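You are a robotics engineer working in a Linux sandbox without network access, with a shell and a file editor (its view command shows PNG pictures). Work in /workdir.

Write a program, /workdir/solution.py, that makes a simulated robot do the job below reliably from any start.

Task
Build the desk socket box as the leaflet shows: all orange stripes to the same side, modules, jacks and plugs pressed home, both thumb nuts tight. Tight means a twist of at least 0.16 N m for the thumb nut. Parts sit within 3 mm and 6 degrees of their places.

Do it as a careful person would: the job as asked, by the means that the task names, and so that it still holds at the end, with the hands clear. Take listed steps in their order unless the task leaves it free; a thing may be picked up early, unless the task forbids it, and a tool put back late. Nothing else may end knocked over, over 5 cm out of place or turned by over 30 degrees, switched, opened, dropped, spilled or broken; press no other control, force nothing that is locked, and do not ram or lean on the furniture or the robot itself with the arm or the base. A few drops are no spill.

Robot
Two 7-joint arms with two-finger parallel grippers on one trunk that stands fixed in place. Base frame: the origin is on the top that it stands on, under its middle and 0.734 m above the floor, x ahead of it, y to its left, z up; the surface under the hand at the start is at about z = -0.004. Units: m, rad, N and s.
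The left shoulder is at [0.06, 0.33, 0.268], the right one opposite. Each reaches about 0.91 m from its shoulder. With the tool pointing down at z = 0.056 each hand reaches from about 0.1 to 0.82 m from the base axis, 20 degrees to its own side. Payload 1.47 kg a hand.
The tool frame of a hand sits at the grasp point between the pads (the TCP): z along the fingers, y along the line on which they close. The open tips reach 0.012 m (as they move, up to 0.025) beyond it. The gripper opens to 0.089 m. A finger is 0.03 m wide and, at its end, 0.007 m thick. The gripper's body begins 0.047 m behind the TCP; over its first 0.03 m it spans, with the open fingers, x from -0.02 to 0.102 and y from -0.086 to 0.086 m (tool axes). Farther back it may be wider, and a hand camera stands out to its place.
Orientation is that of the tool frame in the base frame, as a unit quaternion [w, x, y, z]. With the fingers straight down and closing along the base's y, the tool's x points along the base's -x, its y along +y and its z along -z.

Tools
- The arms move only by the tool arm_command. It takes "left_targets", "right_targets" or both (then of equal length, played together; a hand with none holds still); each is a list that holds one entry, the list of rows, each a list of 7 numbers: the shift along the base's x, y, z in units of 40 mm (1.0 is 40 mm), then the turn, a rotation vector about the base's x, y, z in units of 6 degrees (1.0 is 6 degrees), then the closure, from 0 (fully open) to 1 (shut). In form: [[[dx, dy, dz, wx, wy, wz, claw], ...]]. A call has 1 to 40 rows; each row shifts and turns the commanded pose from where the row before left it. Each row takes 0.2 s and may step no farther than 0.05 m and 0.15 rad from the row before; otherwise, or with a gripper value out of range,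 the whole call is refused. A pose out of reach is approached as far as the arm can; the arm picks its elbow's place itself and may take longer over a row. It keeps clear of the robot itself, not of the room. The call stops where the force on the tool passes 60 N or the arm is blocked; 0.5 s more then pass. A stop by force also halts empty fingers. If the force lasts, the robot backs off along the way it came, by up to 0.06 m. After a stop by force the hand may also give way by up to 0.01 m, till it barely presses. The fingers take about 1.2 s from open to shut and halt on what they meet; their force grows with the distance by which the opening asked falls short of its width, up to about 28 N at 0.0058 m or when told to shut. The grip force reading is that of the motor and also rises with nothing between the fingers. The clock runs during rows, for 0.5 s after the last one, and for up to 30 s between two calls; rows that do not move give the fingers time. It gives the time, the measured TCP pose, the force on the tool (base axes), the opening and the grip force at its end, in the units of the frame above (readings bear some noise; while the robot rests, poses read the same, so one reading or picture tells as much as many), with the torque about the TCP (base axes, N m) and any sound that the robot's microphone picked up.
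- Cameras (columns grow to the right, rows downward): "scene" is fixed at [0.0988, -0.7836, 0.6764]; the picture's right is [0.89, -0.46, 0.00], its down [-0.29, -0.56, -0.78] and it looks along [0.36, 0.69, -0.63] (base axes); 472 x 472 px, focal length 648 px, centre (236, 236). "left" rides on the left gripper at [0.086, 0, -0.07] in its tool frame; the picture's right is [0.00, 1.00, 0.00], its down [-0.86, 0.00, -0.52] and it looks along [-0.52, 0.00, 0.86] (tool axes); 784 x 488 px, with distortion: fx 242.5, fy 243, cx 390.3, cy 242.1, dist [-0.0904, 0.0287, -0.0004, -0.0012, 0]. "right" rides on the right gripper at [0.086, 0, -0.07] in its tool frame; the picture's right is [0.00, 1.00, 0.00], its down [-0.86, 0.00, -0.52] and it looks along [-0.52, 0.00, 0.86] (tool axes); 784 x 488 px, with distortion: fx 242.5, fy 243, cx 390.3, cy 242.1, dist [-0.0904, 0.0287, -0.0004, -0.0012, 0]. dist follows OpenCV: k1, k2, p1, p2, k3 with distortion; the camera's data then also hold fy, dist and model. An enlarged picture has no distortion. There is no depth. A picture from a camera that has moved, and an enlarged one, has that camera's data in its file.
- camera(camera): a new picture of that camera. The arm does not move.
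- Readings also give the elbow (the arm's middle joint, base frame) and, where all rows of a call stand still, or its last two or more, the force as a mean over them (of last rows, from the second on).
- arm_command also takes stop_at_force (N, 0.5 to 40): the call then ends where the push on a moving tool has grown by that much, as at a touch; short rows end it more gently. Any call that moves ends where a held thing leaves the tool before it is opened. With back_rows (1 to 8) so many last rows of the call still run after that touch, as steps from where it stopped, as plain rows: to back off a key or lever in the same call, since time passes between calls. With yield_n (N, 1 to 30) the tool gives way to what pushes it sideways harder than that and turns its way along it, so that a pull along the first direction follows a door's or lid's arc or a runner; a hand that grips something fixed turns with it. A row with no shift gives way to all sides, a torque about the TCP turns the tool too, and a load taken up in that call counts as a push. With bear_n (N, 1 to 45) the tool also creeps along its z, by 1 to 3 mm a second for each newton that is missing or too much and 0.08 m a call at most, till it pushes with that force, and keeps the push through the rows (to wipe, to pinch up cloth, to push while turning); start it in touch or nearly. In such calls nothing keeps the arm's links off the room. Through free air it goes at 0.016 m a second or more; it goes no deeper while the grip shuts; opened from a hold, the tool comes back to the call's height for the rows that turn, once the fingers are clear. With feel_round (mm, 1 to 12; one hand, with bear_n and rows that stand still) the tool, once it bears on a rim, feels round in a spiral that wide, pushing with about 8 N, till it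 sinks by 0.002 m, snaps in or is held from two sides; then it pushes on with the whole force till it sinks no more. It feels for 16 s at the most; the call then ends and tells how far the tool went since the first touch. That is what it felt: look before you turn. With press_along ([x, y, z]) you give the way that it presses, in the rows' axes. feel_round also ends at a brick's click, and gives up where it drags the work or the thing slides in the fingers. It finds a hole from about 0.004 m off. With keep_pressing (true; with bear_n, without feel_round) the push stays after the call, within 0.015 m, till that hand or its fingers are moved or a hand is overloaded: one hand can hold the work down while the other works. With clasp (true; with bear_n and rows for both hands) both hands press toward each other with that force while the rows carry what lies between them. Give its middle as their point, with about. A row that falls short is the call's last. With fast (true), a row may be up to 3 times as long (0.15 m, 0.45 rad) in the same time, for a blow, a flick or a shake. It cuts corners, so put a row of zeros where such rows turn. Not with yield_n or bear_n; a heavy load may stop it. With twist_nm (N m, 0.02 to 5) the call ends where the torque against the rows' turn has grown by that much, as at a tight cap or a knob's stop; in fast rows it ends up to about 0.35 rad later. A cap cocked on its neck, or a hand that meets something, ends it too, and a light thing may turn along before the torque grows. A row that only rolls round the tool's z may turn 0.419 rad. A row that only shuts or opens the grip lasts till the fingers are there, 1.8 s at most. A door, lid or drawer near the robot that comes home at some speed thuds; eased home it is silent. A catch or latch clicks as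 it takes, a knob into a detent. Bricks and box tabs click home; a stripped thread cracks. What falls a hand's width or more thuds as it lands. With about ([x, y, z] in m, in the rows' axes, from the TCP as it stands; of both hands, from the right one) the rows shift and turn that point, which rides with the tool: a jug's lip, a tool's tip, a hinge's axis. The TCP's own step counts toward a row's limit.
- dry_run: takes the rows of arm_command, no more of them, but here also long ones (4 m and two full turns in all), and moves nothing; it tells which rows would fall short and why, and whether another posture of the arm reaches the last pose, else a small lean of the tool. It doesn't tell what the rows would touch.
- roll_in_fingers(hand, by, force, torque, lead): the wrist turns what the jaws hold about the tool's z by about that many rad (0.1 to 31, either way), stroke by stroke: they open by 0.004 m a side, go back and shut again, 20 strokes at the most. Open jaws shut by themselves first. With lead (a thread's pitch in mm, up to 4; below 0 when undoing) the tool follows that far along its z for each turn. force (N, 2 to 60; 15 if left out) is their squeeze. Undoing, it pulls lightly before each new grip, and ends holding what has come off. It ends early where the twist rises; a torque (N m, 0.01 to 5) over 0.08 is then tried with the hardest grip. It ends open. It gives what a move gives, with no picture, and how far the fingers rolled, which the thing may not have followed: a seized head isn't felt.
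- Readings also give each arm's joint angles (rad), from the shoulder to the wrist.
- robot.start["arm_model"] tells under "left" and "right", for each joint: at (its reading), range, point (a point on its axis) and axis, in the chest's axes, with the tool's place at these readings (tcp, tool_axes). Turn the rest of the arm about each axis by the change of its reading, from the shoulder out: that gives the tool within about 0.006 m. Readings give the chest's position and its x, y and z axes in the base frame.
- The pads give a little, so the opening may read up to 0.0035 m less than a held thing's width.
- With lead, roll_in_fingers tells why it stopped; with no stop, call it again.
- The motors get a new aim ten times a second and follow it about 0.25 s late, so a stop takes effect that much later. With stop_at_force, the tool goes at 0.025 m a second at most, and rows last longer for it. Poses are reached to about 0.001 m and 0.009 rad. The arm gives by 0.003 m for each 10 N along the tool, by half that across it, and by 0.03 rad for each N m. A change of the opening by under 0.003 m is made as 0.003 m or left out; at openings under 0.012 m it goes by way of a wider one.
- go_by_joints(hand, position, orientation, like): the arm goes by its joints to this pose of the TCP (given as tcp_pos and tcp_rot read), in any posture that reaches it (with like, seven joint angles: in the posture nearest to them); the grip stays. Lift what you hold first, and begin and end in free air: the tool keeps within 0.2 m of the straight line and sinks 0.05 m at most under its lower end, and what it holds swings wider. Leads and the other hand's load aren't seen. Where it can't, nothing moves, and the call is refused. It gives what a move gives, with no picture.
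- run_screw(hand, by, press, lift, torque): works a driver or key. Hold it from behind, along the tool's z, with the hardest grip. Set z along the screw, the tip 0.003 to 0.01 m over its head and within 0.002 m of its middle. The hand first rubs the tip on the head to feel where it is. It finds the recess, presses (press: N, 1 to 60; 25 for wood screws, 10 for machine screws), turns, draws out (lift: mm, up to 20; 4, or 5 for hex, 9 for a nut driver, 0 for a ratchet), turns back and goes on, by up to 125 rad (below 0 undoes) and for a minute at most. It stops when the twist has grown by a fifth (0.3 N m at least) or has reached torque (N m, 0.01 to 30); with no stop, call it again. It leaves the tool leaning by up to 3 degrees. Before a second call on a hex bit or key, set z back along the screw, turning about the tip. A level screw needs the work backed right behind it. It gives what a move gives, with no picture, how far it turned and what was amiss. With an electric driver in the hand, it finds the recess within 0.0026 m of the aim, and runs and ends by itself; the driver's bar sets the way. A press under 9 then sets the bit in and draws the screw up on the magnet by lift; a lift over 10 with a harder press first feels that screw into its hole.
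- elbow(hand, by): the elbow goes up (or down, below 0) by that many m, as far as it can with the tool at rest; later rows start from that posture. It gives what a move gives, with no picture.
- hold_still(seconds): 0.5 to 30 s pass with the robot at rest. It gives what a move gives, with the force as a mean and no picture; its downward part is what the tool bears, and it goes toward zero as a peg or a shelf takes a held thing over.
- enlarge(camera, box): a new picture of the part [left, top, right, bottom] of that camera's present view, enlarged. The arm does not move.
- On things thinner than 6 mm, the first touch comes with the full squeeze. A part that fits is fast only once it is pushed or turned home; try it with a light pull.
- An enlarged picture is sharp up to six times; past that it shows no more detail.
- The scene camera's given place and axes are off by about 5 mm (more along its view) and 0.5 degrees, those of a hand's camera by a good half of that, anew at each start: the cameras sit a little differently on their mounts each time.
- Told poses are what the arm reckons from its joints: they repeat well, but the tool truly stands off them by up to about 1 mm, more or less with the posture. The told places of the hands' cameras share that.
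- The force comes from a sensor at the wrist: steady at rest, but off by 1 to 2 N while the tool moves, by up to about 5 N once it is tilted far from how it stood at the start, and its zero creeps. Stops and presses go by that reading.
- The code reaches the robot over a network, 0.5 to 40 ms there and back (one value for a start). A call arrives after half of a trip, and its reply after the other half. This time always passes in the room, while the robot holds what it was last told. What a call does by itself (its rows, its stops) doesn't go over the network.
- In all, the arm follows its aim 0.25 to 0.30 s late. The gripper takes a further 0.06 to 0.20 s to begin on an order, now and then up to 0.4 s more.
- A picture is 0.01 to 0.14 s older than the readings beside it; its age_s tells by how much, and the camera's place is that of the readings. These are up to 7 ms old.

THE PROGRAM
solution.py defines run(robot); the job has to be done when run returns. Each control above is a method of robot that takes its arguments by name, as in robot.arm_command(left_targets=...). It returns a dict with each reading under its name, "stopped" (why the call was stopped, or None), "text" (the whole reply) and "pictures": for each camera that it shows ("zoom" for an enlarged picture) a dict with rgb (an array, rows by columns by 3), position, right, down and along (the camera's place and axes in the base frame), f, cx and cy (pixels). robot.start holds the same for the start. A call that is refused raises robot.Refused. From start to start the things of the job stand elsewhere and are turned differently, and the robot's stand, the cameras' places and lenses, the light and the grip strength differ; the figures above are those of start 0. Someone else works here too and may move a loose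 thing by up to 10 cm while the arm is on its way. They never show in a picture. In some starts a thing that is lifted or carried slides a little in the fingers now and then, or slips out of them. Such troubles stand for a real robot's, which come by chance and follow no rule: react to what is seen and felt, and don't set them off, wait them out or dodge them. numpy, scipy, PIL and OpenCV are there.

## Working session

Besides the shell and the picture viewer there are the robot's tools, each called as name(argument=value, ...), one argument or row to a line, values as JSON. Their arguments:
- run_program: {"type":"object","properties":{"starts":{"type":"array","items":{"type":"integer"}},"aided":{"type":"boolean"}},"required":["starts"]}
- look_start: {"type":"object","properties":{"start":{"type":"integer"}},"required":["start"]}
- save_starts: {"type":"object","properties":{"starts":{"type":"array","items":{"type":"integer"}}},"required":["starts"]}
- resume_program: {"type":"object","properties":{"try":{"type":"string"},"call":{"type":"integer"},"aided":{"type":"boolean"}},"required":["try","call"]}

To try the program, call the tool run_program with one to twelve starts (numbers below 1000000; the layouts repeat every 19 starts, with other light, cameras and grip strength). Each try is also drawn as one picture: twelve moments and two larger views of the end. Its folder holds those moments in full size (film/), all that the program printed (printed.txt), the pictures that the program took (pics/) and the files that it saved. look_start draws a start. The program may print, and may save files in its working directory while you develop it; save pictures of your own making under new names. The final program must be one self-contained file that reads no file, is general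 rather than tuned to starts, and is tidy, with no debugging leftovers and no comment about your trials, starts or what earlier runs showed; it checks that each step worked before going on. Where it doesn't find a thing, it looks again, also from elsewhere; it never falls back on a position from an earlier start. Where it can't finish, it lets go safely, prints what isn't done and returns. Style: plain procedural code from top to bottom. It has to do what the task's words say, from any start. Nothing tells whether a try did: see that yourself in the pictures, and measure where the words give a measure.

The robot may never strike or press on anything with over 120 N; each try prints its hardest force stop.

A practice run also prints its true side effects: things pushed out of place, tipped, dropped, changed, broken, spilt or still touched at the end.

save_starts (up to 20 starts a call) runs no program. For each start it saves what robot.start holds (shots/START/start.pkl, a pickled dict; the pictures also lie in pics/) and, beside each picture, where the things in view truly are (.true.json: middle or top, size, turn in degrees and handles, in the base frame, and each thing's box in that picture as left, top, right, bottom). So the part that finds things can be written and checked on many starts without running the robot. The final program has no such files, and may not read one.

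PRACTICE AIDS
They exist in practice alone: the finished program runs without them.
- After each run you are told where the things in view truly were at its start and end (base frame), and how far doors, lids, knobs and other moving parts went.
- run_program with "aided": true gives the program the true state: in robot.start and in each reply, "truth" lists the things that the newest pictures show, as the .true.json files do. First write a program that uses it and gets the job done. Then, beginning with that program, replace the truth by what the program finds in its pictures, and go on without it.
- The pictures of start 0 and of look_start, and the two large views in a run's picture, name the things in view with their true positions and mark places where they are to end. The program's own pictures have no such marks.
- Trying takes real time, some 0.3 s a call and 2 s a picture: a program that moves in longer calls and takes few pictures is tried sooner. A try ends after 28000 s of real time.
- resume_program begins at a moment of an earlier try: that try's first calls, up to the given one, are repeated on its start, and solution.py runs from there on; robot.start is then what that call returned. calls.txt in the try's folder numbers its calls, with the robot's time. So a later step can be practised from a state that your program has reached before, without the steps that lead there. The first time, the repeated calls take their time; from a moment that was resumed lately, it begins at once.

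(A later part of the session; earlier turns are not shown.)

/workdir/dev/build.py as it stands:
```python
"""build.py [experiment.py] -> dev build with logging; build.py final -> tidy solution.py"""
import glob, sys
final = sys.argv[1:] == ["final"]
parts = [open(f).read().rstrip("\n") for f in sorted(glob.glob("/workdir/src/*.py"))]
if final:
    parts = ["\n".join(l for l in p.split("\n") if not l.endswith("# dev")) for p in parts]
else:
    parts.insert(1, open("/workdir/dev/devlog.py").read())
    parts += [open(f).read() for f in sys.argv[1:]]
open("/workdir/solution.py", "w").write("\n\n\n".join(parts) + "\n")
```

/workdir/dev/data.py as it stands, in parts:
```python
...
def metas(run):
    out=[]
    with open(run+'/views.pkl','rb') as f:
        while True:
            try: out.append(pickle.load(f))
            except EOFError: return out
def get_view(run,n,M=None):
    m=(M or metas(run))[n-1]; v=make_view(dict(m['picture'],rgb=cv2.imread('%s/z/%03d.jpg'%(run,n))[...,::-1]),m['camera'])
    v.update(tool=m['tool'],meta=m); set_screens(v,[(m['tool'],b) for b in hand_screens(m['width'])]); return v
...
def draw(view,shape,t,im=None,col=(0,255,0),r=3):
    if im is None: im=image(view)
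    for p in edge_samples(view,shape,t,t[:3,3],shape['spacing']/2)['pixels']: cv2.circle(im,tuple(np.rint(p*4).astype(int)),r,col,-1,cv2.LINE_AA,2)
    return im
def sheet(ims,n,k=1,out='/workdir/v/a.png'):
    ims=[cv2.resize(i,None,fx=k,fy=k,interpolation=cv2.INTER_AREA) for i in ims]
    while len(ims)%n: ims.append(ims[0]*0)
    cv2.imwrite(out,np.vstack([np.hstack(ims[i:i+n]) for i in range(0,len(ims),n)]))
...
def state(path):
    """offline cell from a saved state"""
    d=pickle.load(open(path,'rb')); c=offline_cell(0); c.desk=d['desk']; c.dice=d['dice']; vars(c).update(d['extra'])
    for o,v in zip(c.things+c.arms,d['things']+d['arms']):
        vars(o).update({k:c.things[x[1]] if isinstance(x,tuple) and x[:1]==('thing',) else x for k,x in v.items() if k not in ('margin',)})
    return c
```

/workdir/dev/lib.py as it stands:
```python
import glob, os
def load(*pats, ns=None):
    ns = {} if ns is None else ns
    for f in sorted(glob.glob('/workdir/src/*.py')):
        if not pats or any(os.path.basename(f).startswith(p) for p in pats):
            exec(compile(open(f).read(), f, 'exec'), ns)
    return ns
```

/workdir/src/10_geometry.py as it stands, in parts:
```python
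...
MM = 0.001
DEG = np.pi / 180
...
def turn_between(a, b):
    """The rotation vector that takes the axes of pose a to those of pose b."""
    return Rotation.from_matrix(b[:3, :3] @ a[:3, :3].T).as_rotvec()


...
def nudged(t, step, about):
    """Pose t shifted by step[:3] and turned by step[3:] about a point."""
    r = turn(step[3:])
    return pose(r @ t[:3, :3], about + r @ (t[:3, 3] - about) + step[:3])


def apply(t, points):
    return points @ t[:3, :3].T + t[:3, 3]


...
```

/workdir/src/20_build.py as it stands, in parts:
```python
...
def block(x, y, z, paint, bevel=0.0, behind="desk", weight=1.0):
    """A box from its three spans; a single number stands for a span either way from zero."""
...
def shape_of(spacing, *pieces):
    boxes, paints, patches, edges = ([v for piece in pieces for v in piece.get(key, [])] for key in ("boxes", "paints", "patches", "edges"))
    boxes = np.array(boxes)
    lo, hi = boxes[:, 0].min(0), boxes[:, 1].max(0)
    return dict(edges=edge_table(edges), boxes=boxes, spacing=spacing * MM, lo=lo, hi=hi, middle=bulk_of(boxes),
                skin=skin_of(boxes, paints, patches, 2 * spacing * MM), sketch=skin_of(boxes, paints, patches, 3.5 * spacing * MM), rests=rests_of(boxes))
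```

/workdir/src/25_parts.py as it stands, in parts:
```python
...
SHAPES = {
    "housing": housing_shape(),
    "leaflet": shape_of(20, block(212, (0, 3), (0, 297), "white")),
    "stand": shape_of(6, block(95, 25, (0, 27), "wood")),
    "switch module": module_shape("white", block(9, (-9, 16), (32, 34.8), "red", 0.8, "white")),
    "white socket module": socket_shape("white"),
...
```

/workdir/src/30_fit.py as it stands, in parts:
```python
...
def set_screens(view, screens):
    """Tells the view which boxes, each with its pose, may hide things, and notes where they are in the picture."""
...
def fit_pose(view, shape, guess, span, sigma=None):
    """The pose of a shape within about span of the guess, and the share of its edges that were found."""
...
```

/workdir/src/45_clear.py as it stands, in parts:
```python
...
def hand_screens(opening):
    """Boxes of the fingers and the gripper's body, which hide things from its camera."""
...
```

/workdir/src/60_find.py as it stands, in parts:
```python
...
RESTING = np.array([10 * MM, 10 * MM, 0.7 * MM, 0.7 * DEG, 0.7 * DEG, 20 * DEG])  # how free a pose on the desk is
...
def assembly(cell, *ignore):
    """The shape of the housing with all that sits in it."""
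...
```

```bash
cd /workdir && dev/L 027 1000 150 | grep -v -e 'TOUCH' -e ' stroke ' | head -120
```

```text
 0.0 RESUMED /workdir/runs/025_start1/state/0666.pkl 1039.7 1039.7
1041.2 ===== red jack
1054.7 press touch True [-0.43 -0.585 6.559] [-0.2 0. 0.3]
1056.0 pressed [ 316.9 -155.5 92. ] [-1.9 0.7 6. ] 0.0 [-0.1 0. -4.5]
1057.3 pressed [ 316.9 -156. 91.1] [-1.5 2. 10.4] 0.0 [-1.05 0.35 -9. ]
1058.6 pressed [ 316.8 -156.2 90. ] [-2.2 3.2 16.6] 0.0 [ -1.8 1.35 -13.5 ]
1059.9 >> heard: snap
1059.9 pressed [ 316.7 -154.9 86.2] [-0.8 1. 16.9] 0.0 [ -2.9 2.95 -18. ]
1063.8 press touch True [ 0.77 -0.085 0.559] [-0.5 0.2 0.8]
1065.7 STATE done red jack call 681
1067.2 ===== thumb nut
1067.2 plan thumb nut 3.8994 direct 3.8994 here 2.0515 there 1.6913
1074.7 inspect thumb nut -> thumb nut 0.9426 [-0.234 0.08 0.068] [-0.077 0.282 3.084]
1080.7 gripped thumb nut 24.6 of 24.2 off [ 0.176 0.241 -0.412] [0.052 0.17 0.173] [0.3 0.7 0.6] 27.7
1082.0 load thumb nut 0.8228 [ 0.213 0.006 -0.133] [ 0.144 -0.288 -0.206] or 0.8512 [ 0.624 -0.026 -0.496] -0.0878
1086.4 load thumb nut 0.8326 [ 0.207 -0.036 -0.158] [ 0.197 -0.122 -0.227] or 0.835 [ 0.585 -0.077 -0.508] 0.111
1086.4 seat seen 0.4465 [-0.963 1.975 -0.571] -0.1409
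1087.4 load thumb nut 0.8091 [-0.111 -0.032 0.102] [-0.025 -0.123 -0.194] or 0.7575 [-0.988 0.016 0.855] -0.8595
1087.4 seat seen 0.4857 [ 0.548 -0.579 0.025] -0.3951
1091.3 nut touch [-0.049 0.298 8.957]
1096.4 nut pull 1.2 [ 0.218 0.507 11.962]
1101.6 load thumb nut 0.6549 [-1.047 0.153 0.251] [ 0.888 -1.602 -0.041] or 0.7443 [-2.504 0.125 1.432] -4.6011
1101.6 seat seen 0.4956 [-0.054 3.41 0.305] 0.2687
1103.4 load thumb nut 0.7912 [ 0.138 -0.028 -0.104] [0.549 0.119 0.048] or 0.7773 [ 0.986 -0.071 -0.842] 1.1072
1103.4 seat seen 0.5459 [ 0.002 -0.285 0.484] -0.3172
1108.7 nut touch [-0.459 -0.076 6.348]
1113.7 nut pull 6.8 [-1.008 -0.644 6.306]
1117.8 STATE placed thumb nut call 720
1117.8 strokes left 0.009 [-145. -205.]
1121.3 seat seen 0.4387 [ 0.436 1.118 -0.107] 0.4993
1121.3 nut seen 0.6856 [0.169 0.008 6.008] 29.1574
1158.1 seat seen 0.4686 [ 0.274 1.67 -0.608] -0.0511
1158.1 nut seen 0.5669 [-0.08 0.281 5.142] 28.7155
1194.6 seat seen 0.4769 [-0.057 0.729 -0.168] 0.0666
1194.6 nut seen 0.6696 [ 0.032 -0.034 3.962] 29.606
1229.5 seat seen 0.4832 [ 0.049 -0.435 -0.168] 0.0013
1229.5 nut seen 0.6869 [ 0.002 -0.029 3.018] 28.4222
1265.8 seat seen 0.475 [-0.104 0.268 -0.126] -0.0167
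1265.8 nut seen 0.6294 [ 0.003 -0.093 2.031] 29.0095
1300.0 seat seen 0.4954 [-0.355 0.547 0.027] -0.0601
1300.0 nut seen 0.626 [ 0.005 -0.061 0.976] 26.8662
1330.0 >> stopped in row 2: the torque grew by the amount asked
1331.8 seat seen 0.5233 [-1.248 1.292 -0.266] -0.2095
1331.8 nut seen 0.6285 [0.009 0.002 0.246] 17.1813
1336.1 >> stopped in row 7: the torque grew by the amount asked
1338.0 seat seen 0.52 [-1.064 0.228 -0.339] -0.2809
1338.0 nut seen 0.6649 [0.032 0.196 0.32 ] 8.8294
1341.1 >> stopped in row 2: the torque grew by the amount asked
1342.7 seat seen 0.5235 [-0.255 -0.084 -0.179] -0.0405
1342.7 nut seen 0.6545 [ 0.027 -0.053 0.232] 8.0794
1342.7 tightened 2 0.232
1345.0 STATE done thumb nut call 901
1346.5 ===== charger
1346.5 plan charger 6.3374 direct 6.3374 here 0.3538 there 0.1211
1358.0 inspect charger -> charger 0.8429 [0.156 0.147 0.215] [0.314 0.44 0.053]
1363.1 gripped charger 35.9 of 36.0 off [ 0.621 -0.618 0.073] [ 0.21 0.059 -0.16 ] [ 1.4 -1. 0.4] 27.9
1364.4 load charger 0.9931 [ 0.433 -0.03 -0.365] [ 0.343 0.388 -0.005] or 0.9937 [ 0.384 -0.032 -0.314] 0.3618
1365.3 refused right from [ 0.424 -0.06 0.115] [ 0.731 0.22 0.04 2.107 -0.367 1.021 -0.834] to [0.331 0.058 0.188] [ 1.432 0.199 0. 2.261 -1.3 1.335 2
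1371.5 load charger 0.9336 [ 0.171 0.001 -0.236] [-0.077 0.552 0.029] or 0.9671 [ 0.309 0.003 -0.402] 0.704
1371.5 seat seen 0.9257 [ 0.964 -1.904 0.755] -0.1708
1372.5 load charger 0.8974 [-0.273 0.017 0.361] [-0.137 -0.604 -0.003] or 0.8939 [-0.342 0.015 0.44 ] -0.6835
1372.5 seat seen 0.9457 [-0.116 0.041 0.775] -0.0309
1374.5 lined up [ 0.279 0.3 22.175] [-0.139 0.273 -0.251]
1377.3 inserted [ 0.818 -0.228 11.201] [-0.6 -1.9 6.4]
1381.1 STATE placed charger call 926
1387.3 press touch True [ 0.187 0.983 11.33 ] [-0.3 -0.4 0.4]
1388.6 pressed [354.1 52.4 129.2] [-0.8 -0.2 5. ] 0.0 [-0.15 -0.2 -4.5 ]
1389.9 pressed [354.1 52.9 125.8] [-0.9 -0.6 6.1] 0.0 [-0.55 -0.3 -9. ]
1391.2 pressed [353.9 53.3 124.7] [-1.3 -1.2 11.1] 0.0 [ -1. -0.6 -13.5]
1392.5 pressed [354.2 53.7 123.6] [-2. -1.8 17.4] 0.0 [ -1.65 -1.2 -18. ]
1393.8 pressed [354.1 54.6 120.5] [-0.7 -0.8 18. ] 0.0 [ -2.65 -2.1 -22.5 ]
1395.2 >> heard: snap
1395.2 pressed [354. 54.1 119.7] [-1.1 -2.5 24. ] 0.0 [ -3. -2.5 -27. ]
1399.6 press touch True [0.387 0.183 0.33 ] [-0.3 -0.6 1. ]
1401.5 STATE done charger call 940
1401.5 ===== adaptor
1401.5 plan adaptor 7.8883 direct 7.8883 here 0.4302 there 0.0986
1405.8 inspect adaptor -> adaptor 0.6083 [ 0.522 -0.194 0.31 ] [-0.017 -0.115 -0.029]
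1410.8 gripped adaptor 40.6 of 39.6 off [-0.064 0.019 -0.693] [0.18 0.203 0.27 ] [ 0.7 -0.3 1.2] 26.6
1412.2 load adaptor 0.7714 [ 0.07 0.024 -0.266] [ 0.252 -0.923 -0.279] or 0.9231 [ 1.851 -0.101 1.458] 7.1675
1417.6 load adaptor 0.7696 [-0.233 0.03 -0.066] [-0.147 -0.615 0.041] or 1.0 [-0.286 0.066 0.255] -0.171
1417.6 seat seen 0.9498 [-0.085 -0.091 0.778] -0.0418
1419.6 lined up [-0.428 -0.765 23.114] [-0.198 0.128 0.063]
1421.8 inserted [ 1.301 -0.396 18.853] [ 0.6 -0.9 0.6]
1423.5 pushed [ 1.075 -0.67 18.906] [ 0.8 -1. 0.7]
1429.6 >> the right tool went since the first touch: [0.0022, -0.0002, -0.0133] | stopped in row 3: it sank and bears again, or is held from two sides
1429.6 felt [ 1.788 -4.061 6.118] [ 1.1 0.2 -0.2]
1433.3 STATE placed adaptor call 960
1439.9 press touch True [ 1.041 -0.33 6.327] [-0.2 -0.4 0.7]
1441.2 pressed [345.6 4.7 133.4] [-0.5 -2. 7.7] 0.0 [-0.1 -0.2 -4.5]
1442.5 pressed [346.1 5.5 132.6] [-1.1 -1.6 13.3] 0.0 [-0.35 -1.2 -9. ]
1443.8 pressed [346. 5.6 131.7] [-1.3 -1.8 18.2] 0.0 [ -0.9 -2. -13.5]
1445.1 >> heard: snap
1445.1 pressed [346.2 5.8 128. ] [-2. -1. 20.1] 0.0 [ -1.55 -2.9 -18. ]
1448.9 press touch True [ 0.341 -0.13 0.427] [0. 0.1 0.2]
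1450.8 STATE done adaptor call 972
1450.8 ===== stick light
1450.8 plan stick light 0.7535 direct 0.7535 here 0.2101 there 0.1637
1462.6 inspect stick light -> stick light 0.5613 [1.034 0.398 0.272] [-0.624 -0.098 -0.429]
1467.2 gripped stick light 10.1 of 10.0 off [0.102 0.644 0.55 ] [-0.044 -0.16 0.109] [0.4 1.3 0.3] 27.1
1468.5 load stick light 0.5609 [-0.09 -0.022 0.082] [ 0.662 0.272 -0.011] or 0.6072 [-2.123 0.177 2.557] 1.2654
1472.5 load stick light 0.6759 [ 1.247 0.037 -0.759] [-0.228 -2.072 0.074] or 0.6618 [ 2.002 -0.044 -1.56 ] -2.7007
1472.5 seat seen 0.8523 [0.29 0.706 0.852] -0.0948
1473.6 load stick light 0.6517 [ 0.215 -0.027 -0.239] [-0.021 -0.145 -0.07 ] or 0.6253 [-2.784 0.264 2.52 ] 4.929
1473.6 seat seen 0.8133 [ 0.244 -0.071 0.873] -0.0164
1475.6 lined up [-0.051 0.182 15.697] [ 0.112 -0.033 0.223]
1478.1 inserted [0.969 0.365 7.914] [-1.6 3.2 9.5]
1479.6 >> heard: snap
1479.6 pushed [1.025 0.21 2.407] [-3.6 4.8 14.3]
1483.5 STATE placed stick light call 997
1486.9 press touch True [ 0.124 -0.512 2.432] [-0.4 0.1 0.9]
1488.2 pressed [342.1 -43.8 115.3] [-0.1 0.9 7. ] 0.0 [-0.2 0.05 -4.5 ]
1489.5 pressed [342.6 -43.8 115.2] [-1.3 3.3 14.3] 0.0 [-0.25 0.5 -9. ]
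1490.9 pressed [343.5 -43.7 115.3] [-2.4 3.2 21.9] 0.0 [ -0.9 2.15 -13.5 ]
1492.2 pressed [343.4 -43.6 115.3] [-1.7 3.6 27.9] 0.0 [ -2.1 3.75 -18. ]
1493.5 pressed [343.4 -43.5 115.2] [-2.3 3.3 33.8] 0.0 [ -2.95 5.55 -22.5 ]
1494.8 pressed [343.5 -43.5 115.2] [-3.4 4. 41.7] 0.0 [ -4.1 7.2 -27. ]
1496.3 pressed [343.3 -43.4 115.2] [-2.7 4.1 47.7] 0.0 [ -5.8 9.2 -31.5]
1500.2 press touch True [ 0.824 -0.412 2.332] [ 0. -0.5 0.3]
1501.5 pressed [343. -43.3 115.3] [-1. 3.2 8. ] 0.0 [ 0. -0.25 -4.5 ]
```

```bash
cd /workdir && python3 - <<'E'
import json,glob
seen={}
for f in glob.glob('shots/*/pics/*.true.json'):
    for t in json.load(open(f)) if isinstance(json.load(open(f)),list) else json.load(open(f)).get('things',[]):
        seen.setdefault(t['name'],set()).add(tuple(t['size']))
for k,v in seen.items(): print(k,list(v)[:4])
E
grep -e picture -e 'seat seen' -e ' load ' -e inspect runs/027_start1/log.txt | cut -c1-40 | tr -s ' ' | tr '\n' ';' | cut -c1-2600
```

```text
socket housing [(0.372, 0.076, 0.054)]
end cap [(0.035, 0.066, 0.04)]
switch module [(0.045, 0.045, 0.035)]
socket module [(0.045, 0.045, 0.032)]
charging module [(0.045, 0.045, 0.032)]
data module [(0.045, 0.045, 0.032)]
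phone module [(0.045, 0.045, 0.032)]
network jack [(0.017, 0.019, 0.024)]
tablet charger [(0.036, 0.026, 0.061)]
power adaptor [(0.04, 0.03, 0.069)]
stick light [(0.02, 0.01, 0.048)]
thumb nut [(0.025, 0.024, 0.014)]
1074.7 picture 1 left;1074.7 picture 2 left;1074.7 inspect thumb nut -> thumb nut 0.;1082.0 picture 3 left;1082.0 load thumb nut 0.8228 [ 0.213 0.;1086.4 picture 4 left;1086.4 load thumb nut 0.8326 [ 0.207 -0.;1086.4 picture 5 left;1086.4 seat seen 0.4465 [-0.963 1.975 -;1087.4 picture 6 left;1087.4 load thumb nut 0.8091 [-0.111 -0.;1087.4 picture 7 left;1087.4 seat seen 0.4857 [ 0.548 -0.579 ;1101.6 picture 8 left;1101.6 load thumb nut 0.6549 [-1.047 0.;1101.6 picture 9 left;1101.6 seat seen 0.4956 [-0.054 3.41 ;1103.4 picture 10 left;1103.4 load thumb nut 0.7912 [ 0.138 -0.;1103.4 picture 11 left;1103.4 seat seen 0.5459 [ 0.002 -0.285 ;1121.3 picture 12 left;1121.3 seat seen 0.4387 [ 0.436 1.118 -;1158.1 picture 13 left;1158.1 seat seen 0.4686 [ 0.274 1.67 -;1194.6 picture 14 left;1194.6 seat seen 0.4769 [-0.057 0.729 -;1229.5 picture 15 left;1229.5 seat seen 0.4832 [ 0.049 -0.435 -;1265.8 picture 16 left;1265.8 seat seen 0.475 [-0.104 0.268 -0;1300.0 picture 17 left;1300.0 seat seen 0.4954 [-0.355 0.547 ;1331.8 picture 18 left;1331.8 seat seen 0.5233 [-1.248 1.292 -;1338.0 picture 19 left;1338.0 seat seen 0.52 [-1.064 0.228 -0.;1342.7 picture 20 left;1342.7 seat seen 0.5235 [-0.255 -0.084 -;1358.0 picture 21 right;1358.0 picture 22 right;1358.0 inspect charger -> charger 0.8429;1364.4 picture 23 right;1364.4 load charger 0.9931 [ 0.433 -0.03;1371.5 picture 24 right;1371.5 load charger 0.9336 [ 0.171 0.00;1371.5 picture 25 right;1371.5 seat seen 0.9257 [ 0.964 -1.904 ;1372.5 picture 26 right;1372.5 load charger 0.8974 [-0.273 0.01;1372.5 picture 27 right;1372.5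 seat seen 0.9457 [-0.116 0.041 ;1405.8 picture 28 right;1405.8 picture 29 right;1405.8 inspect adaptor -> adaptor 0.6083;1412.2 picture 30 right;1412.2 load adaptor 0.7714 [ 0.07 0.02;1417.6 picture 31 right;1417.6 load adaptor 0.7696 [-0.233 0.03;1417.6 picture 32 right;1417.6 seat seen 0.9498 [-0.085 -0.091 ;1462.6 picture 33 left;1462.6 picture 34 left;1462.6 inspect stick light -> stick ligh;1468.5 picture 35 left;1468.5 load stick light 0.5609 [-0.09 -;1472.5 picture 36 left;1472.5 load stick light 0.6759 [ 1.247 ;1472.5 picture 37 left;1472.5 seat seen 0.8523 [0.29 0.706 0.8;1473.6 picture 38 left;1473.6 load stick light 0.6517 [ 0.215 -;1473.6 picture 39 left;1473.6 seat seen 0.8133 [ 0.244 -0.071 ;1959.0 picture 40 left;1959.0 picture 41 left;
```

```bash
cd /workdir && cat > dev/V <<'E'
#!/usr/bin/env python3
"""V run cols scale n..: sheet of pictures -> v/a.png"""
import sys,glob,cv2,numpy as np
run=sorted(glob.glob('/workdir/runs/%s*'%sys.argv[1]),key=len)[0]; n=int(sys.argv[2]); k=float(sys.argv[3]); ims=[]
for i in sys.argv[4:]:
    im=cv2.imread('%s/z/%03d.jpg'%(run,int(i))).astype(float); im=(255*(im/np.percentile(im,99.5)).clip(0,1)**.75).astype(np.uint8)
    im=cv2.resize(im,None,fx=k,fy=k,interpolation=cv2.INTER_AREA); cv2.putText(im,i,(3,16),0,.55,(255,0,255),2); ims.append(im)
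while len(ims)%n: ims.append(ims[0]*0)
cv2.imwrite('/workdir/v/a.png',np.vstack([np.hstack(ims[i:i+n]) for i in range(0,len(ims),n)]))
E
chmod +x dev/V; dev/V 027 3 0.6 7 11 12 29 31 32 34 38 39
```

```text
(no output)
```

View /workdir/v/a.png

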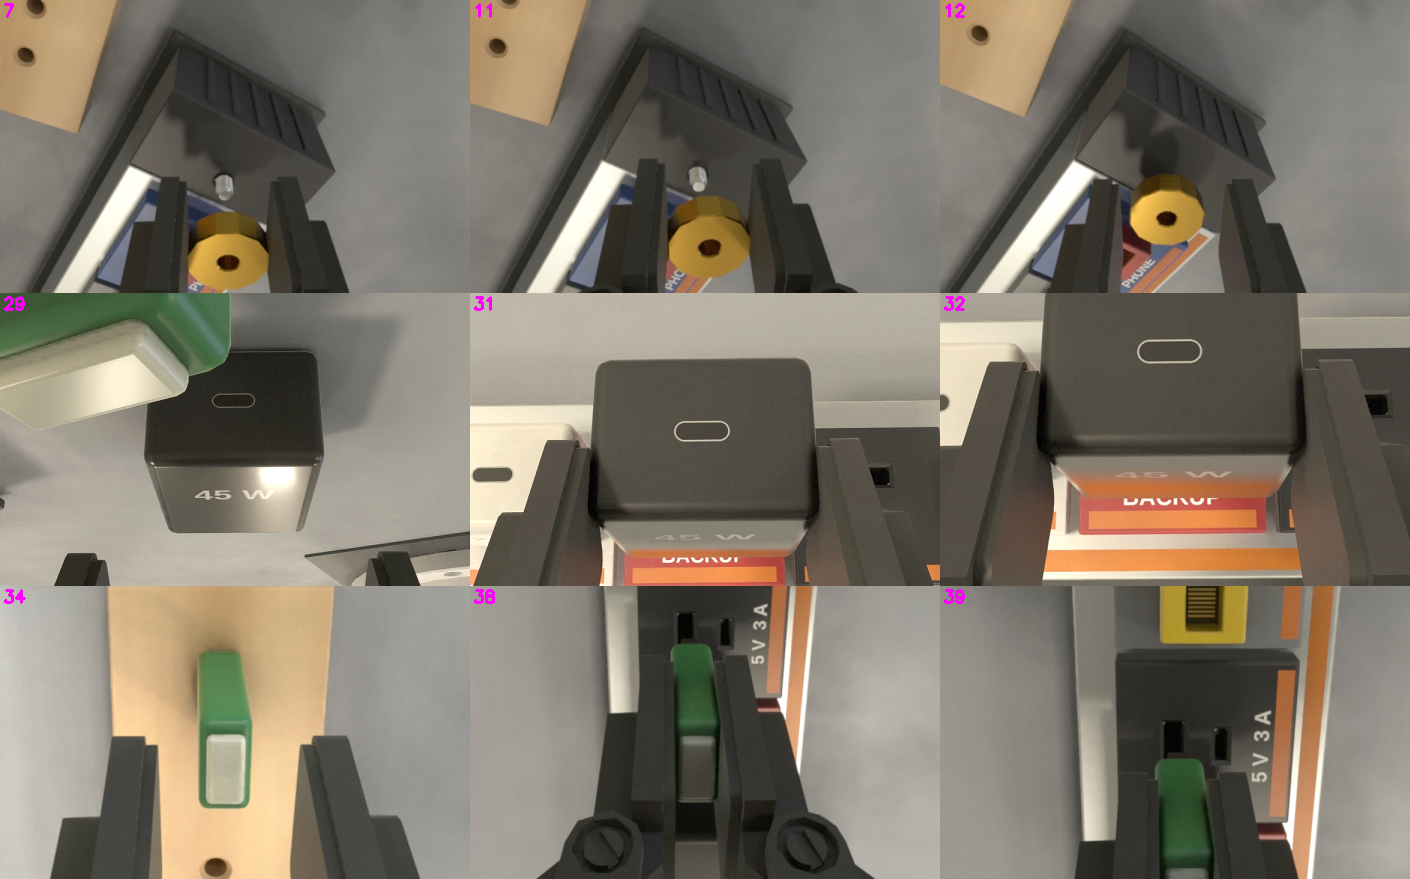

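```bash
cd /workdir && cat > /tmp/f.py <<'E'
exec(open('/workdir/dev/data.py').read())
run='/workdir/runs/027_start1'; M=metas(run)
v=get_view(run,34,M); g=dict(M[33]['things'])['stick light']
res=[]
for a,b,h,bv,z0 in itertools.product((7,8,9),(3.5,4),(44,45,46),(1,1.5,2.5),(12,14)):
    sh=shape_of(2, block(10, 5, (z0, h), "green", bv), block(a, b, (h-1, 48), "white", 0.8, "green"))
    t,s=fit_pose(v,sh,g,(2*MM,2*MM,1*MM,0,0,3*DEG),RESTING); res.append((s,a,b,h,bv,z0,t,sh))
res.sort(key=lambda r:-r[0])
for r in res[:8]: print(r[:6],r[6][:3,3]/MM)
ims=[draw(v,res[0][7],res[0][6])]
c=state(run+'/state/0720.pkl')
for n in (7,11,12):
    v=get_view(run,n,M); t=dict(M[n]['things'])['housing']; sh=dict(assembly(c,c.parts[13]),spacing=2.5*MM)
    ims.append(draw(v,sh,t))
sheet(ims,2,1)
E
python3 /tmp/f.py
```

```text
(0.9772727272727273, 7, 4, 46, 1.5, 12) [ 384.842 -334.878   13.218]
(0.9328760806156097, 7, 3.5, 45, 1.5, 12) [ 384.677 -333.182   12.477]
(0.9276688410514958, 7, 3.5, 45, 1.5, 14) [ 384.708 -333.41    12.633]
(0.9263627949620687, 7, 3.5, 46, 2.5, 12) [ 384.572 -333.492   12.921]
(0.9166375388204995, 7, 3.5, 46, 2.5, 14) [ 384.613 -333.653   13.019]
(0.91533568114279, 7, 4, 46, 1, 12) [ 384.949 -334.754   13.621]
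(0.9087319470904015, 8, 3.5, 44, 2.5, 12) [ 384.724 -334.893   13.026]
(0.9049205702681642, 7, 4, 45, 1, 12) [ 384.885 -334.733   13.261]
```

View /workdir/v/a.png

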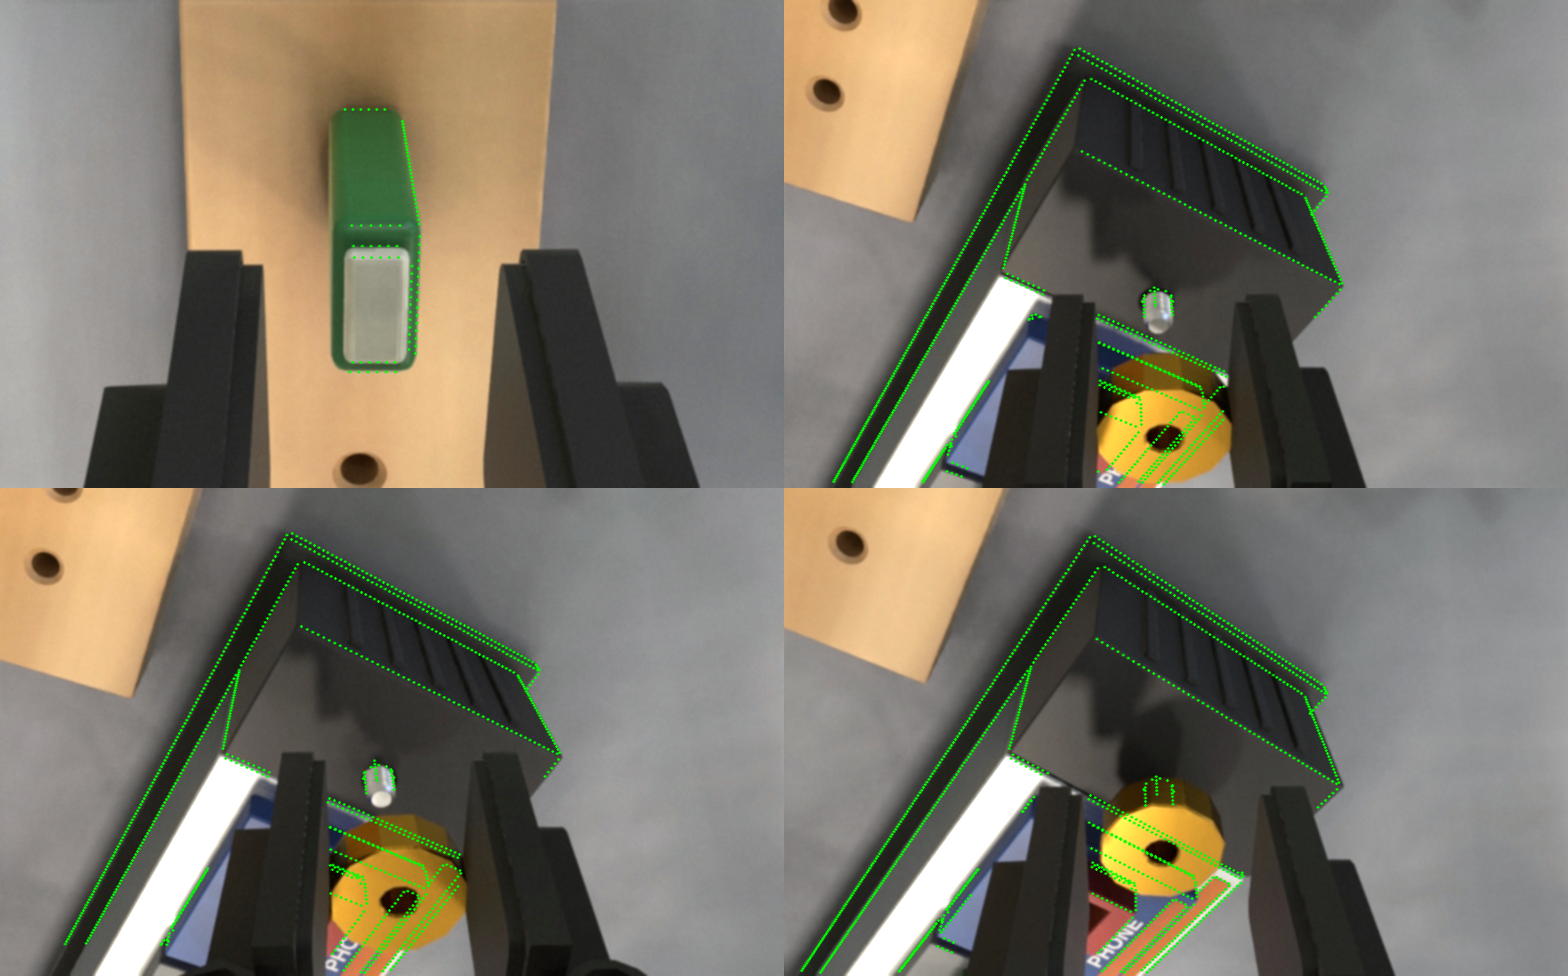

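```bash
cd /workdir && cat > /tmp/f.py <<'E'
exec(open('/workdir/dev/data.py').read())
run='/workdir/runs/027_start1'; M=metas(run)
ims=[]
for name,st,ns,dims in (('charger','0926',(23,24,26),(18,13,61)),('adaptor','0960',(30,31),(20,15,69))):
    c=state(run+'/state/%s.pkl'%st); a=c.arms[1]; g=a.in_hand
    if name=='adaptor': g=nudged(g,np.array([-1.6*MM,0,-1.7*MM,0,-7*DEG,0]),apply(g,SHAPES[name]['middle']))
    V=[]
    for n in ns:
        v=get_view(run,n,M); v['camera']=a.camera; set_screens(v,[(np.eye(4),b) for b in hand_screens(M[n-1]['width'])]); V.append(v)
    res=[]
    for d,bv,z0 in itertools.product((0,-.2),(1.5,2,2.5,3,3.5),(19,)):
        sh=shape_of(3, block(dims[0]+d, dims[1]+d, (z0, dims[2]), "white" if name=='charger' else 'black', bv))
        F=[fit_pose(v,sh,g,(4*MM,.7*MM,4*MM,DEG,6*DEG,DEG),(1.5*MM,.3*MM,1.5*MM,DEG,4*DEG,.5*DEG)) for v in V]
        print(name,d,bv,*['%.2f %s %.1f |'%(s,((apply(t,sh['middle'])-apply(g,sh['middle']))/MM)[::2].round(1),turn_between(g,t)[1]/DEG) for t,s in F])
        if d==0 and bv==2.5: ims+=[draw(V[0],sh,F[0][0])]
c=state(run+'/state/0720.pkl'); a=c.arms[0]
for n in (6,10):
    v=get_view(run,n,M); v['camera']=a.camera; set_screens(v,[(np.eye(4),b) for b in hand_screens(M[n-1]['width'])])
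    g=a.in_hand if n==10 else nudged(a.in_hand,np.array([2.4*MM,0,-1.3*MM,0,4.5*DEG,0]),apply(a.in_hand,SHAPES['thumb nut']['middle']))
    t,s=fit_pose(v,SHAPES['thumb nut'],g,(4*MM,.7*MM,4*MM,DEG,6*DEG,DEG),(1.5*MM,.3*MM,1.5*MM,DEG,4*DEG,.5*DEG)); ims.append(draw(v,SHAPES['thumb nut'],t)); print(s,t[:3,3]/MM,t[:3,2])
sheet(ims,2,.8)
E
python3 /tmp/f.py
```

```text
charger 0 1.5 0.94 [-0.8  0.8] 1.1 | 0.95 [-0.7  0.6] 1.6 | 0.95 [-0.7  0.5] 1.6 |
charger 0 2 0.99 [-0.7  0.8] 0.1 | 0.98 [-0.5  0.4] 0.8 | 0.92 [-0.1 -0. ] 1.4 |
charger 0 2.5 0.99 [-0.1  0.1] 0.0 | 0.98 [ 0.1 -0.2] 0.8 | 0.90 [ 0. -0.] 0.5 |
charger 0 3 0.99 [ 0.5 -0.5] 0.0 | 0.98 [ 0.8 -0.9] 0.8 | 0.88 [ 0.3 -0.3] -0.1 |
charger 0 3.5 0.99 [ 1.3 -1.4] 0.2 | 0.98 [ 3.3 -3.8] 3.0 | 0.99 [ 2.8 -3.2] 2.2 |
charger -0.2 1.5 0.92 [ 0.1 -0.3] 1.3 | 0.96 [ 0.2 -0.5] 1.8 | 0.97 [ 0.2 -0.5] 1.8 |
charger -0.2 2 0.94 [ 0.5 -0.7] 1.0 | 0.98 [ 0.4 -0.6] 1.0 | 0.88 [ 0.4 -0.6] 1.0 |
charger -0.2 2.5 0.99 [ 0.7 -0.9] 0.3 | 0.98 [ 0.9 -1.2] 0.9 | 0.89 [ 0.8 -1. ] 0.6 |
charger -0.2 3 0.99 [ 1.3 -1.5] 0.3 | 0.86 [ 1.2 -1.4] 0.2 | 0.89 [ 1.1 -1.3] 0.1 |
charger -0.2 3.5 0.99 [ 2.2 -2.5] 0.4 | 0.95 [ 2.7 -3.1] 1.4 | 0.96 [ 3.6 -4.2] 2.4 |
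adaptor 0 1.5 0.75 [-0.6  1.9] 2.4 | 0.85 [-0.6  2.2] 3.3 |
adaptor 0 2 0.73 [-0.1  1.3] 2.4 | 0.84 [-0.2  1.8] 3.3 |
adaptor 0 2.5 0.73 [0.2 1.5] 3.1 | 0.99 [-0.3  0.6] -0.2 |
adaptor 0 3 0.71 [0.6 1.2] 3.0 | 0.98 [ 0.2 -0. ] -0.2 |
adaptor 0 3.5 0.70 [-0.   1.6] 1.2 | 0.99 [0.2 0.1] -0.7 |
adaptor -0.2 1.5 0.79 [0.2 0.9] 2.4 | 0.86 [-0.4  0.6] -0.1 |
adaptor -0.2 2 0.76 [0.6 1. ] 3.1 | 0.90 [0.  0.1] -0.2 |
adaptor -0.2 2.5 0.77 [0.9 0.7] 3.0 | 0.99 [ 0.5 -0.4] -0.2 |
adaptor -0.2 3 0.78 [ 1.3 -0.1] 2.1 | 0.97 [ 0.5 -0.3] -0.7 |
adaptor -0.2 3.5 0.71 [0.9 0.4] 1.4 | 0.97 [ 2.  -2.1] 0.1 |
0.6331363529570878 [-9.605 -0.643 29.383] [-0.017  0.053 -0.998]
0.8460728755862365 [-12.549  -0.61   30.405] [ 0.076  0.071 -0.995]
```

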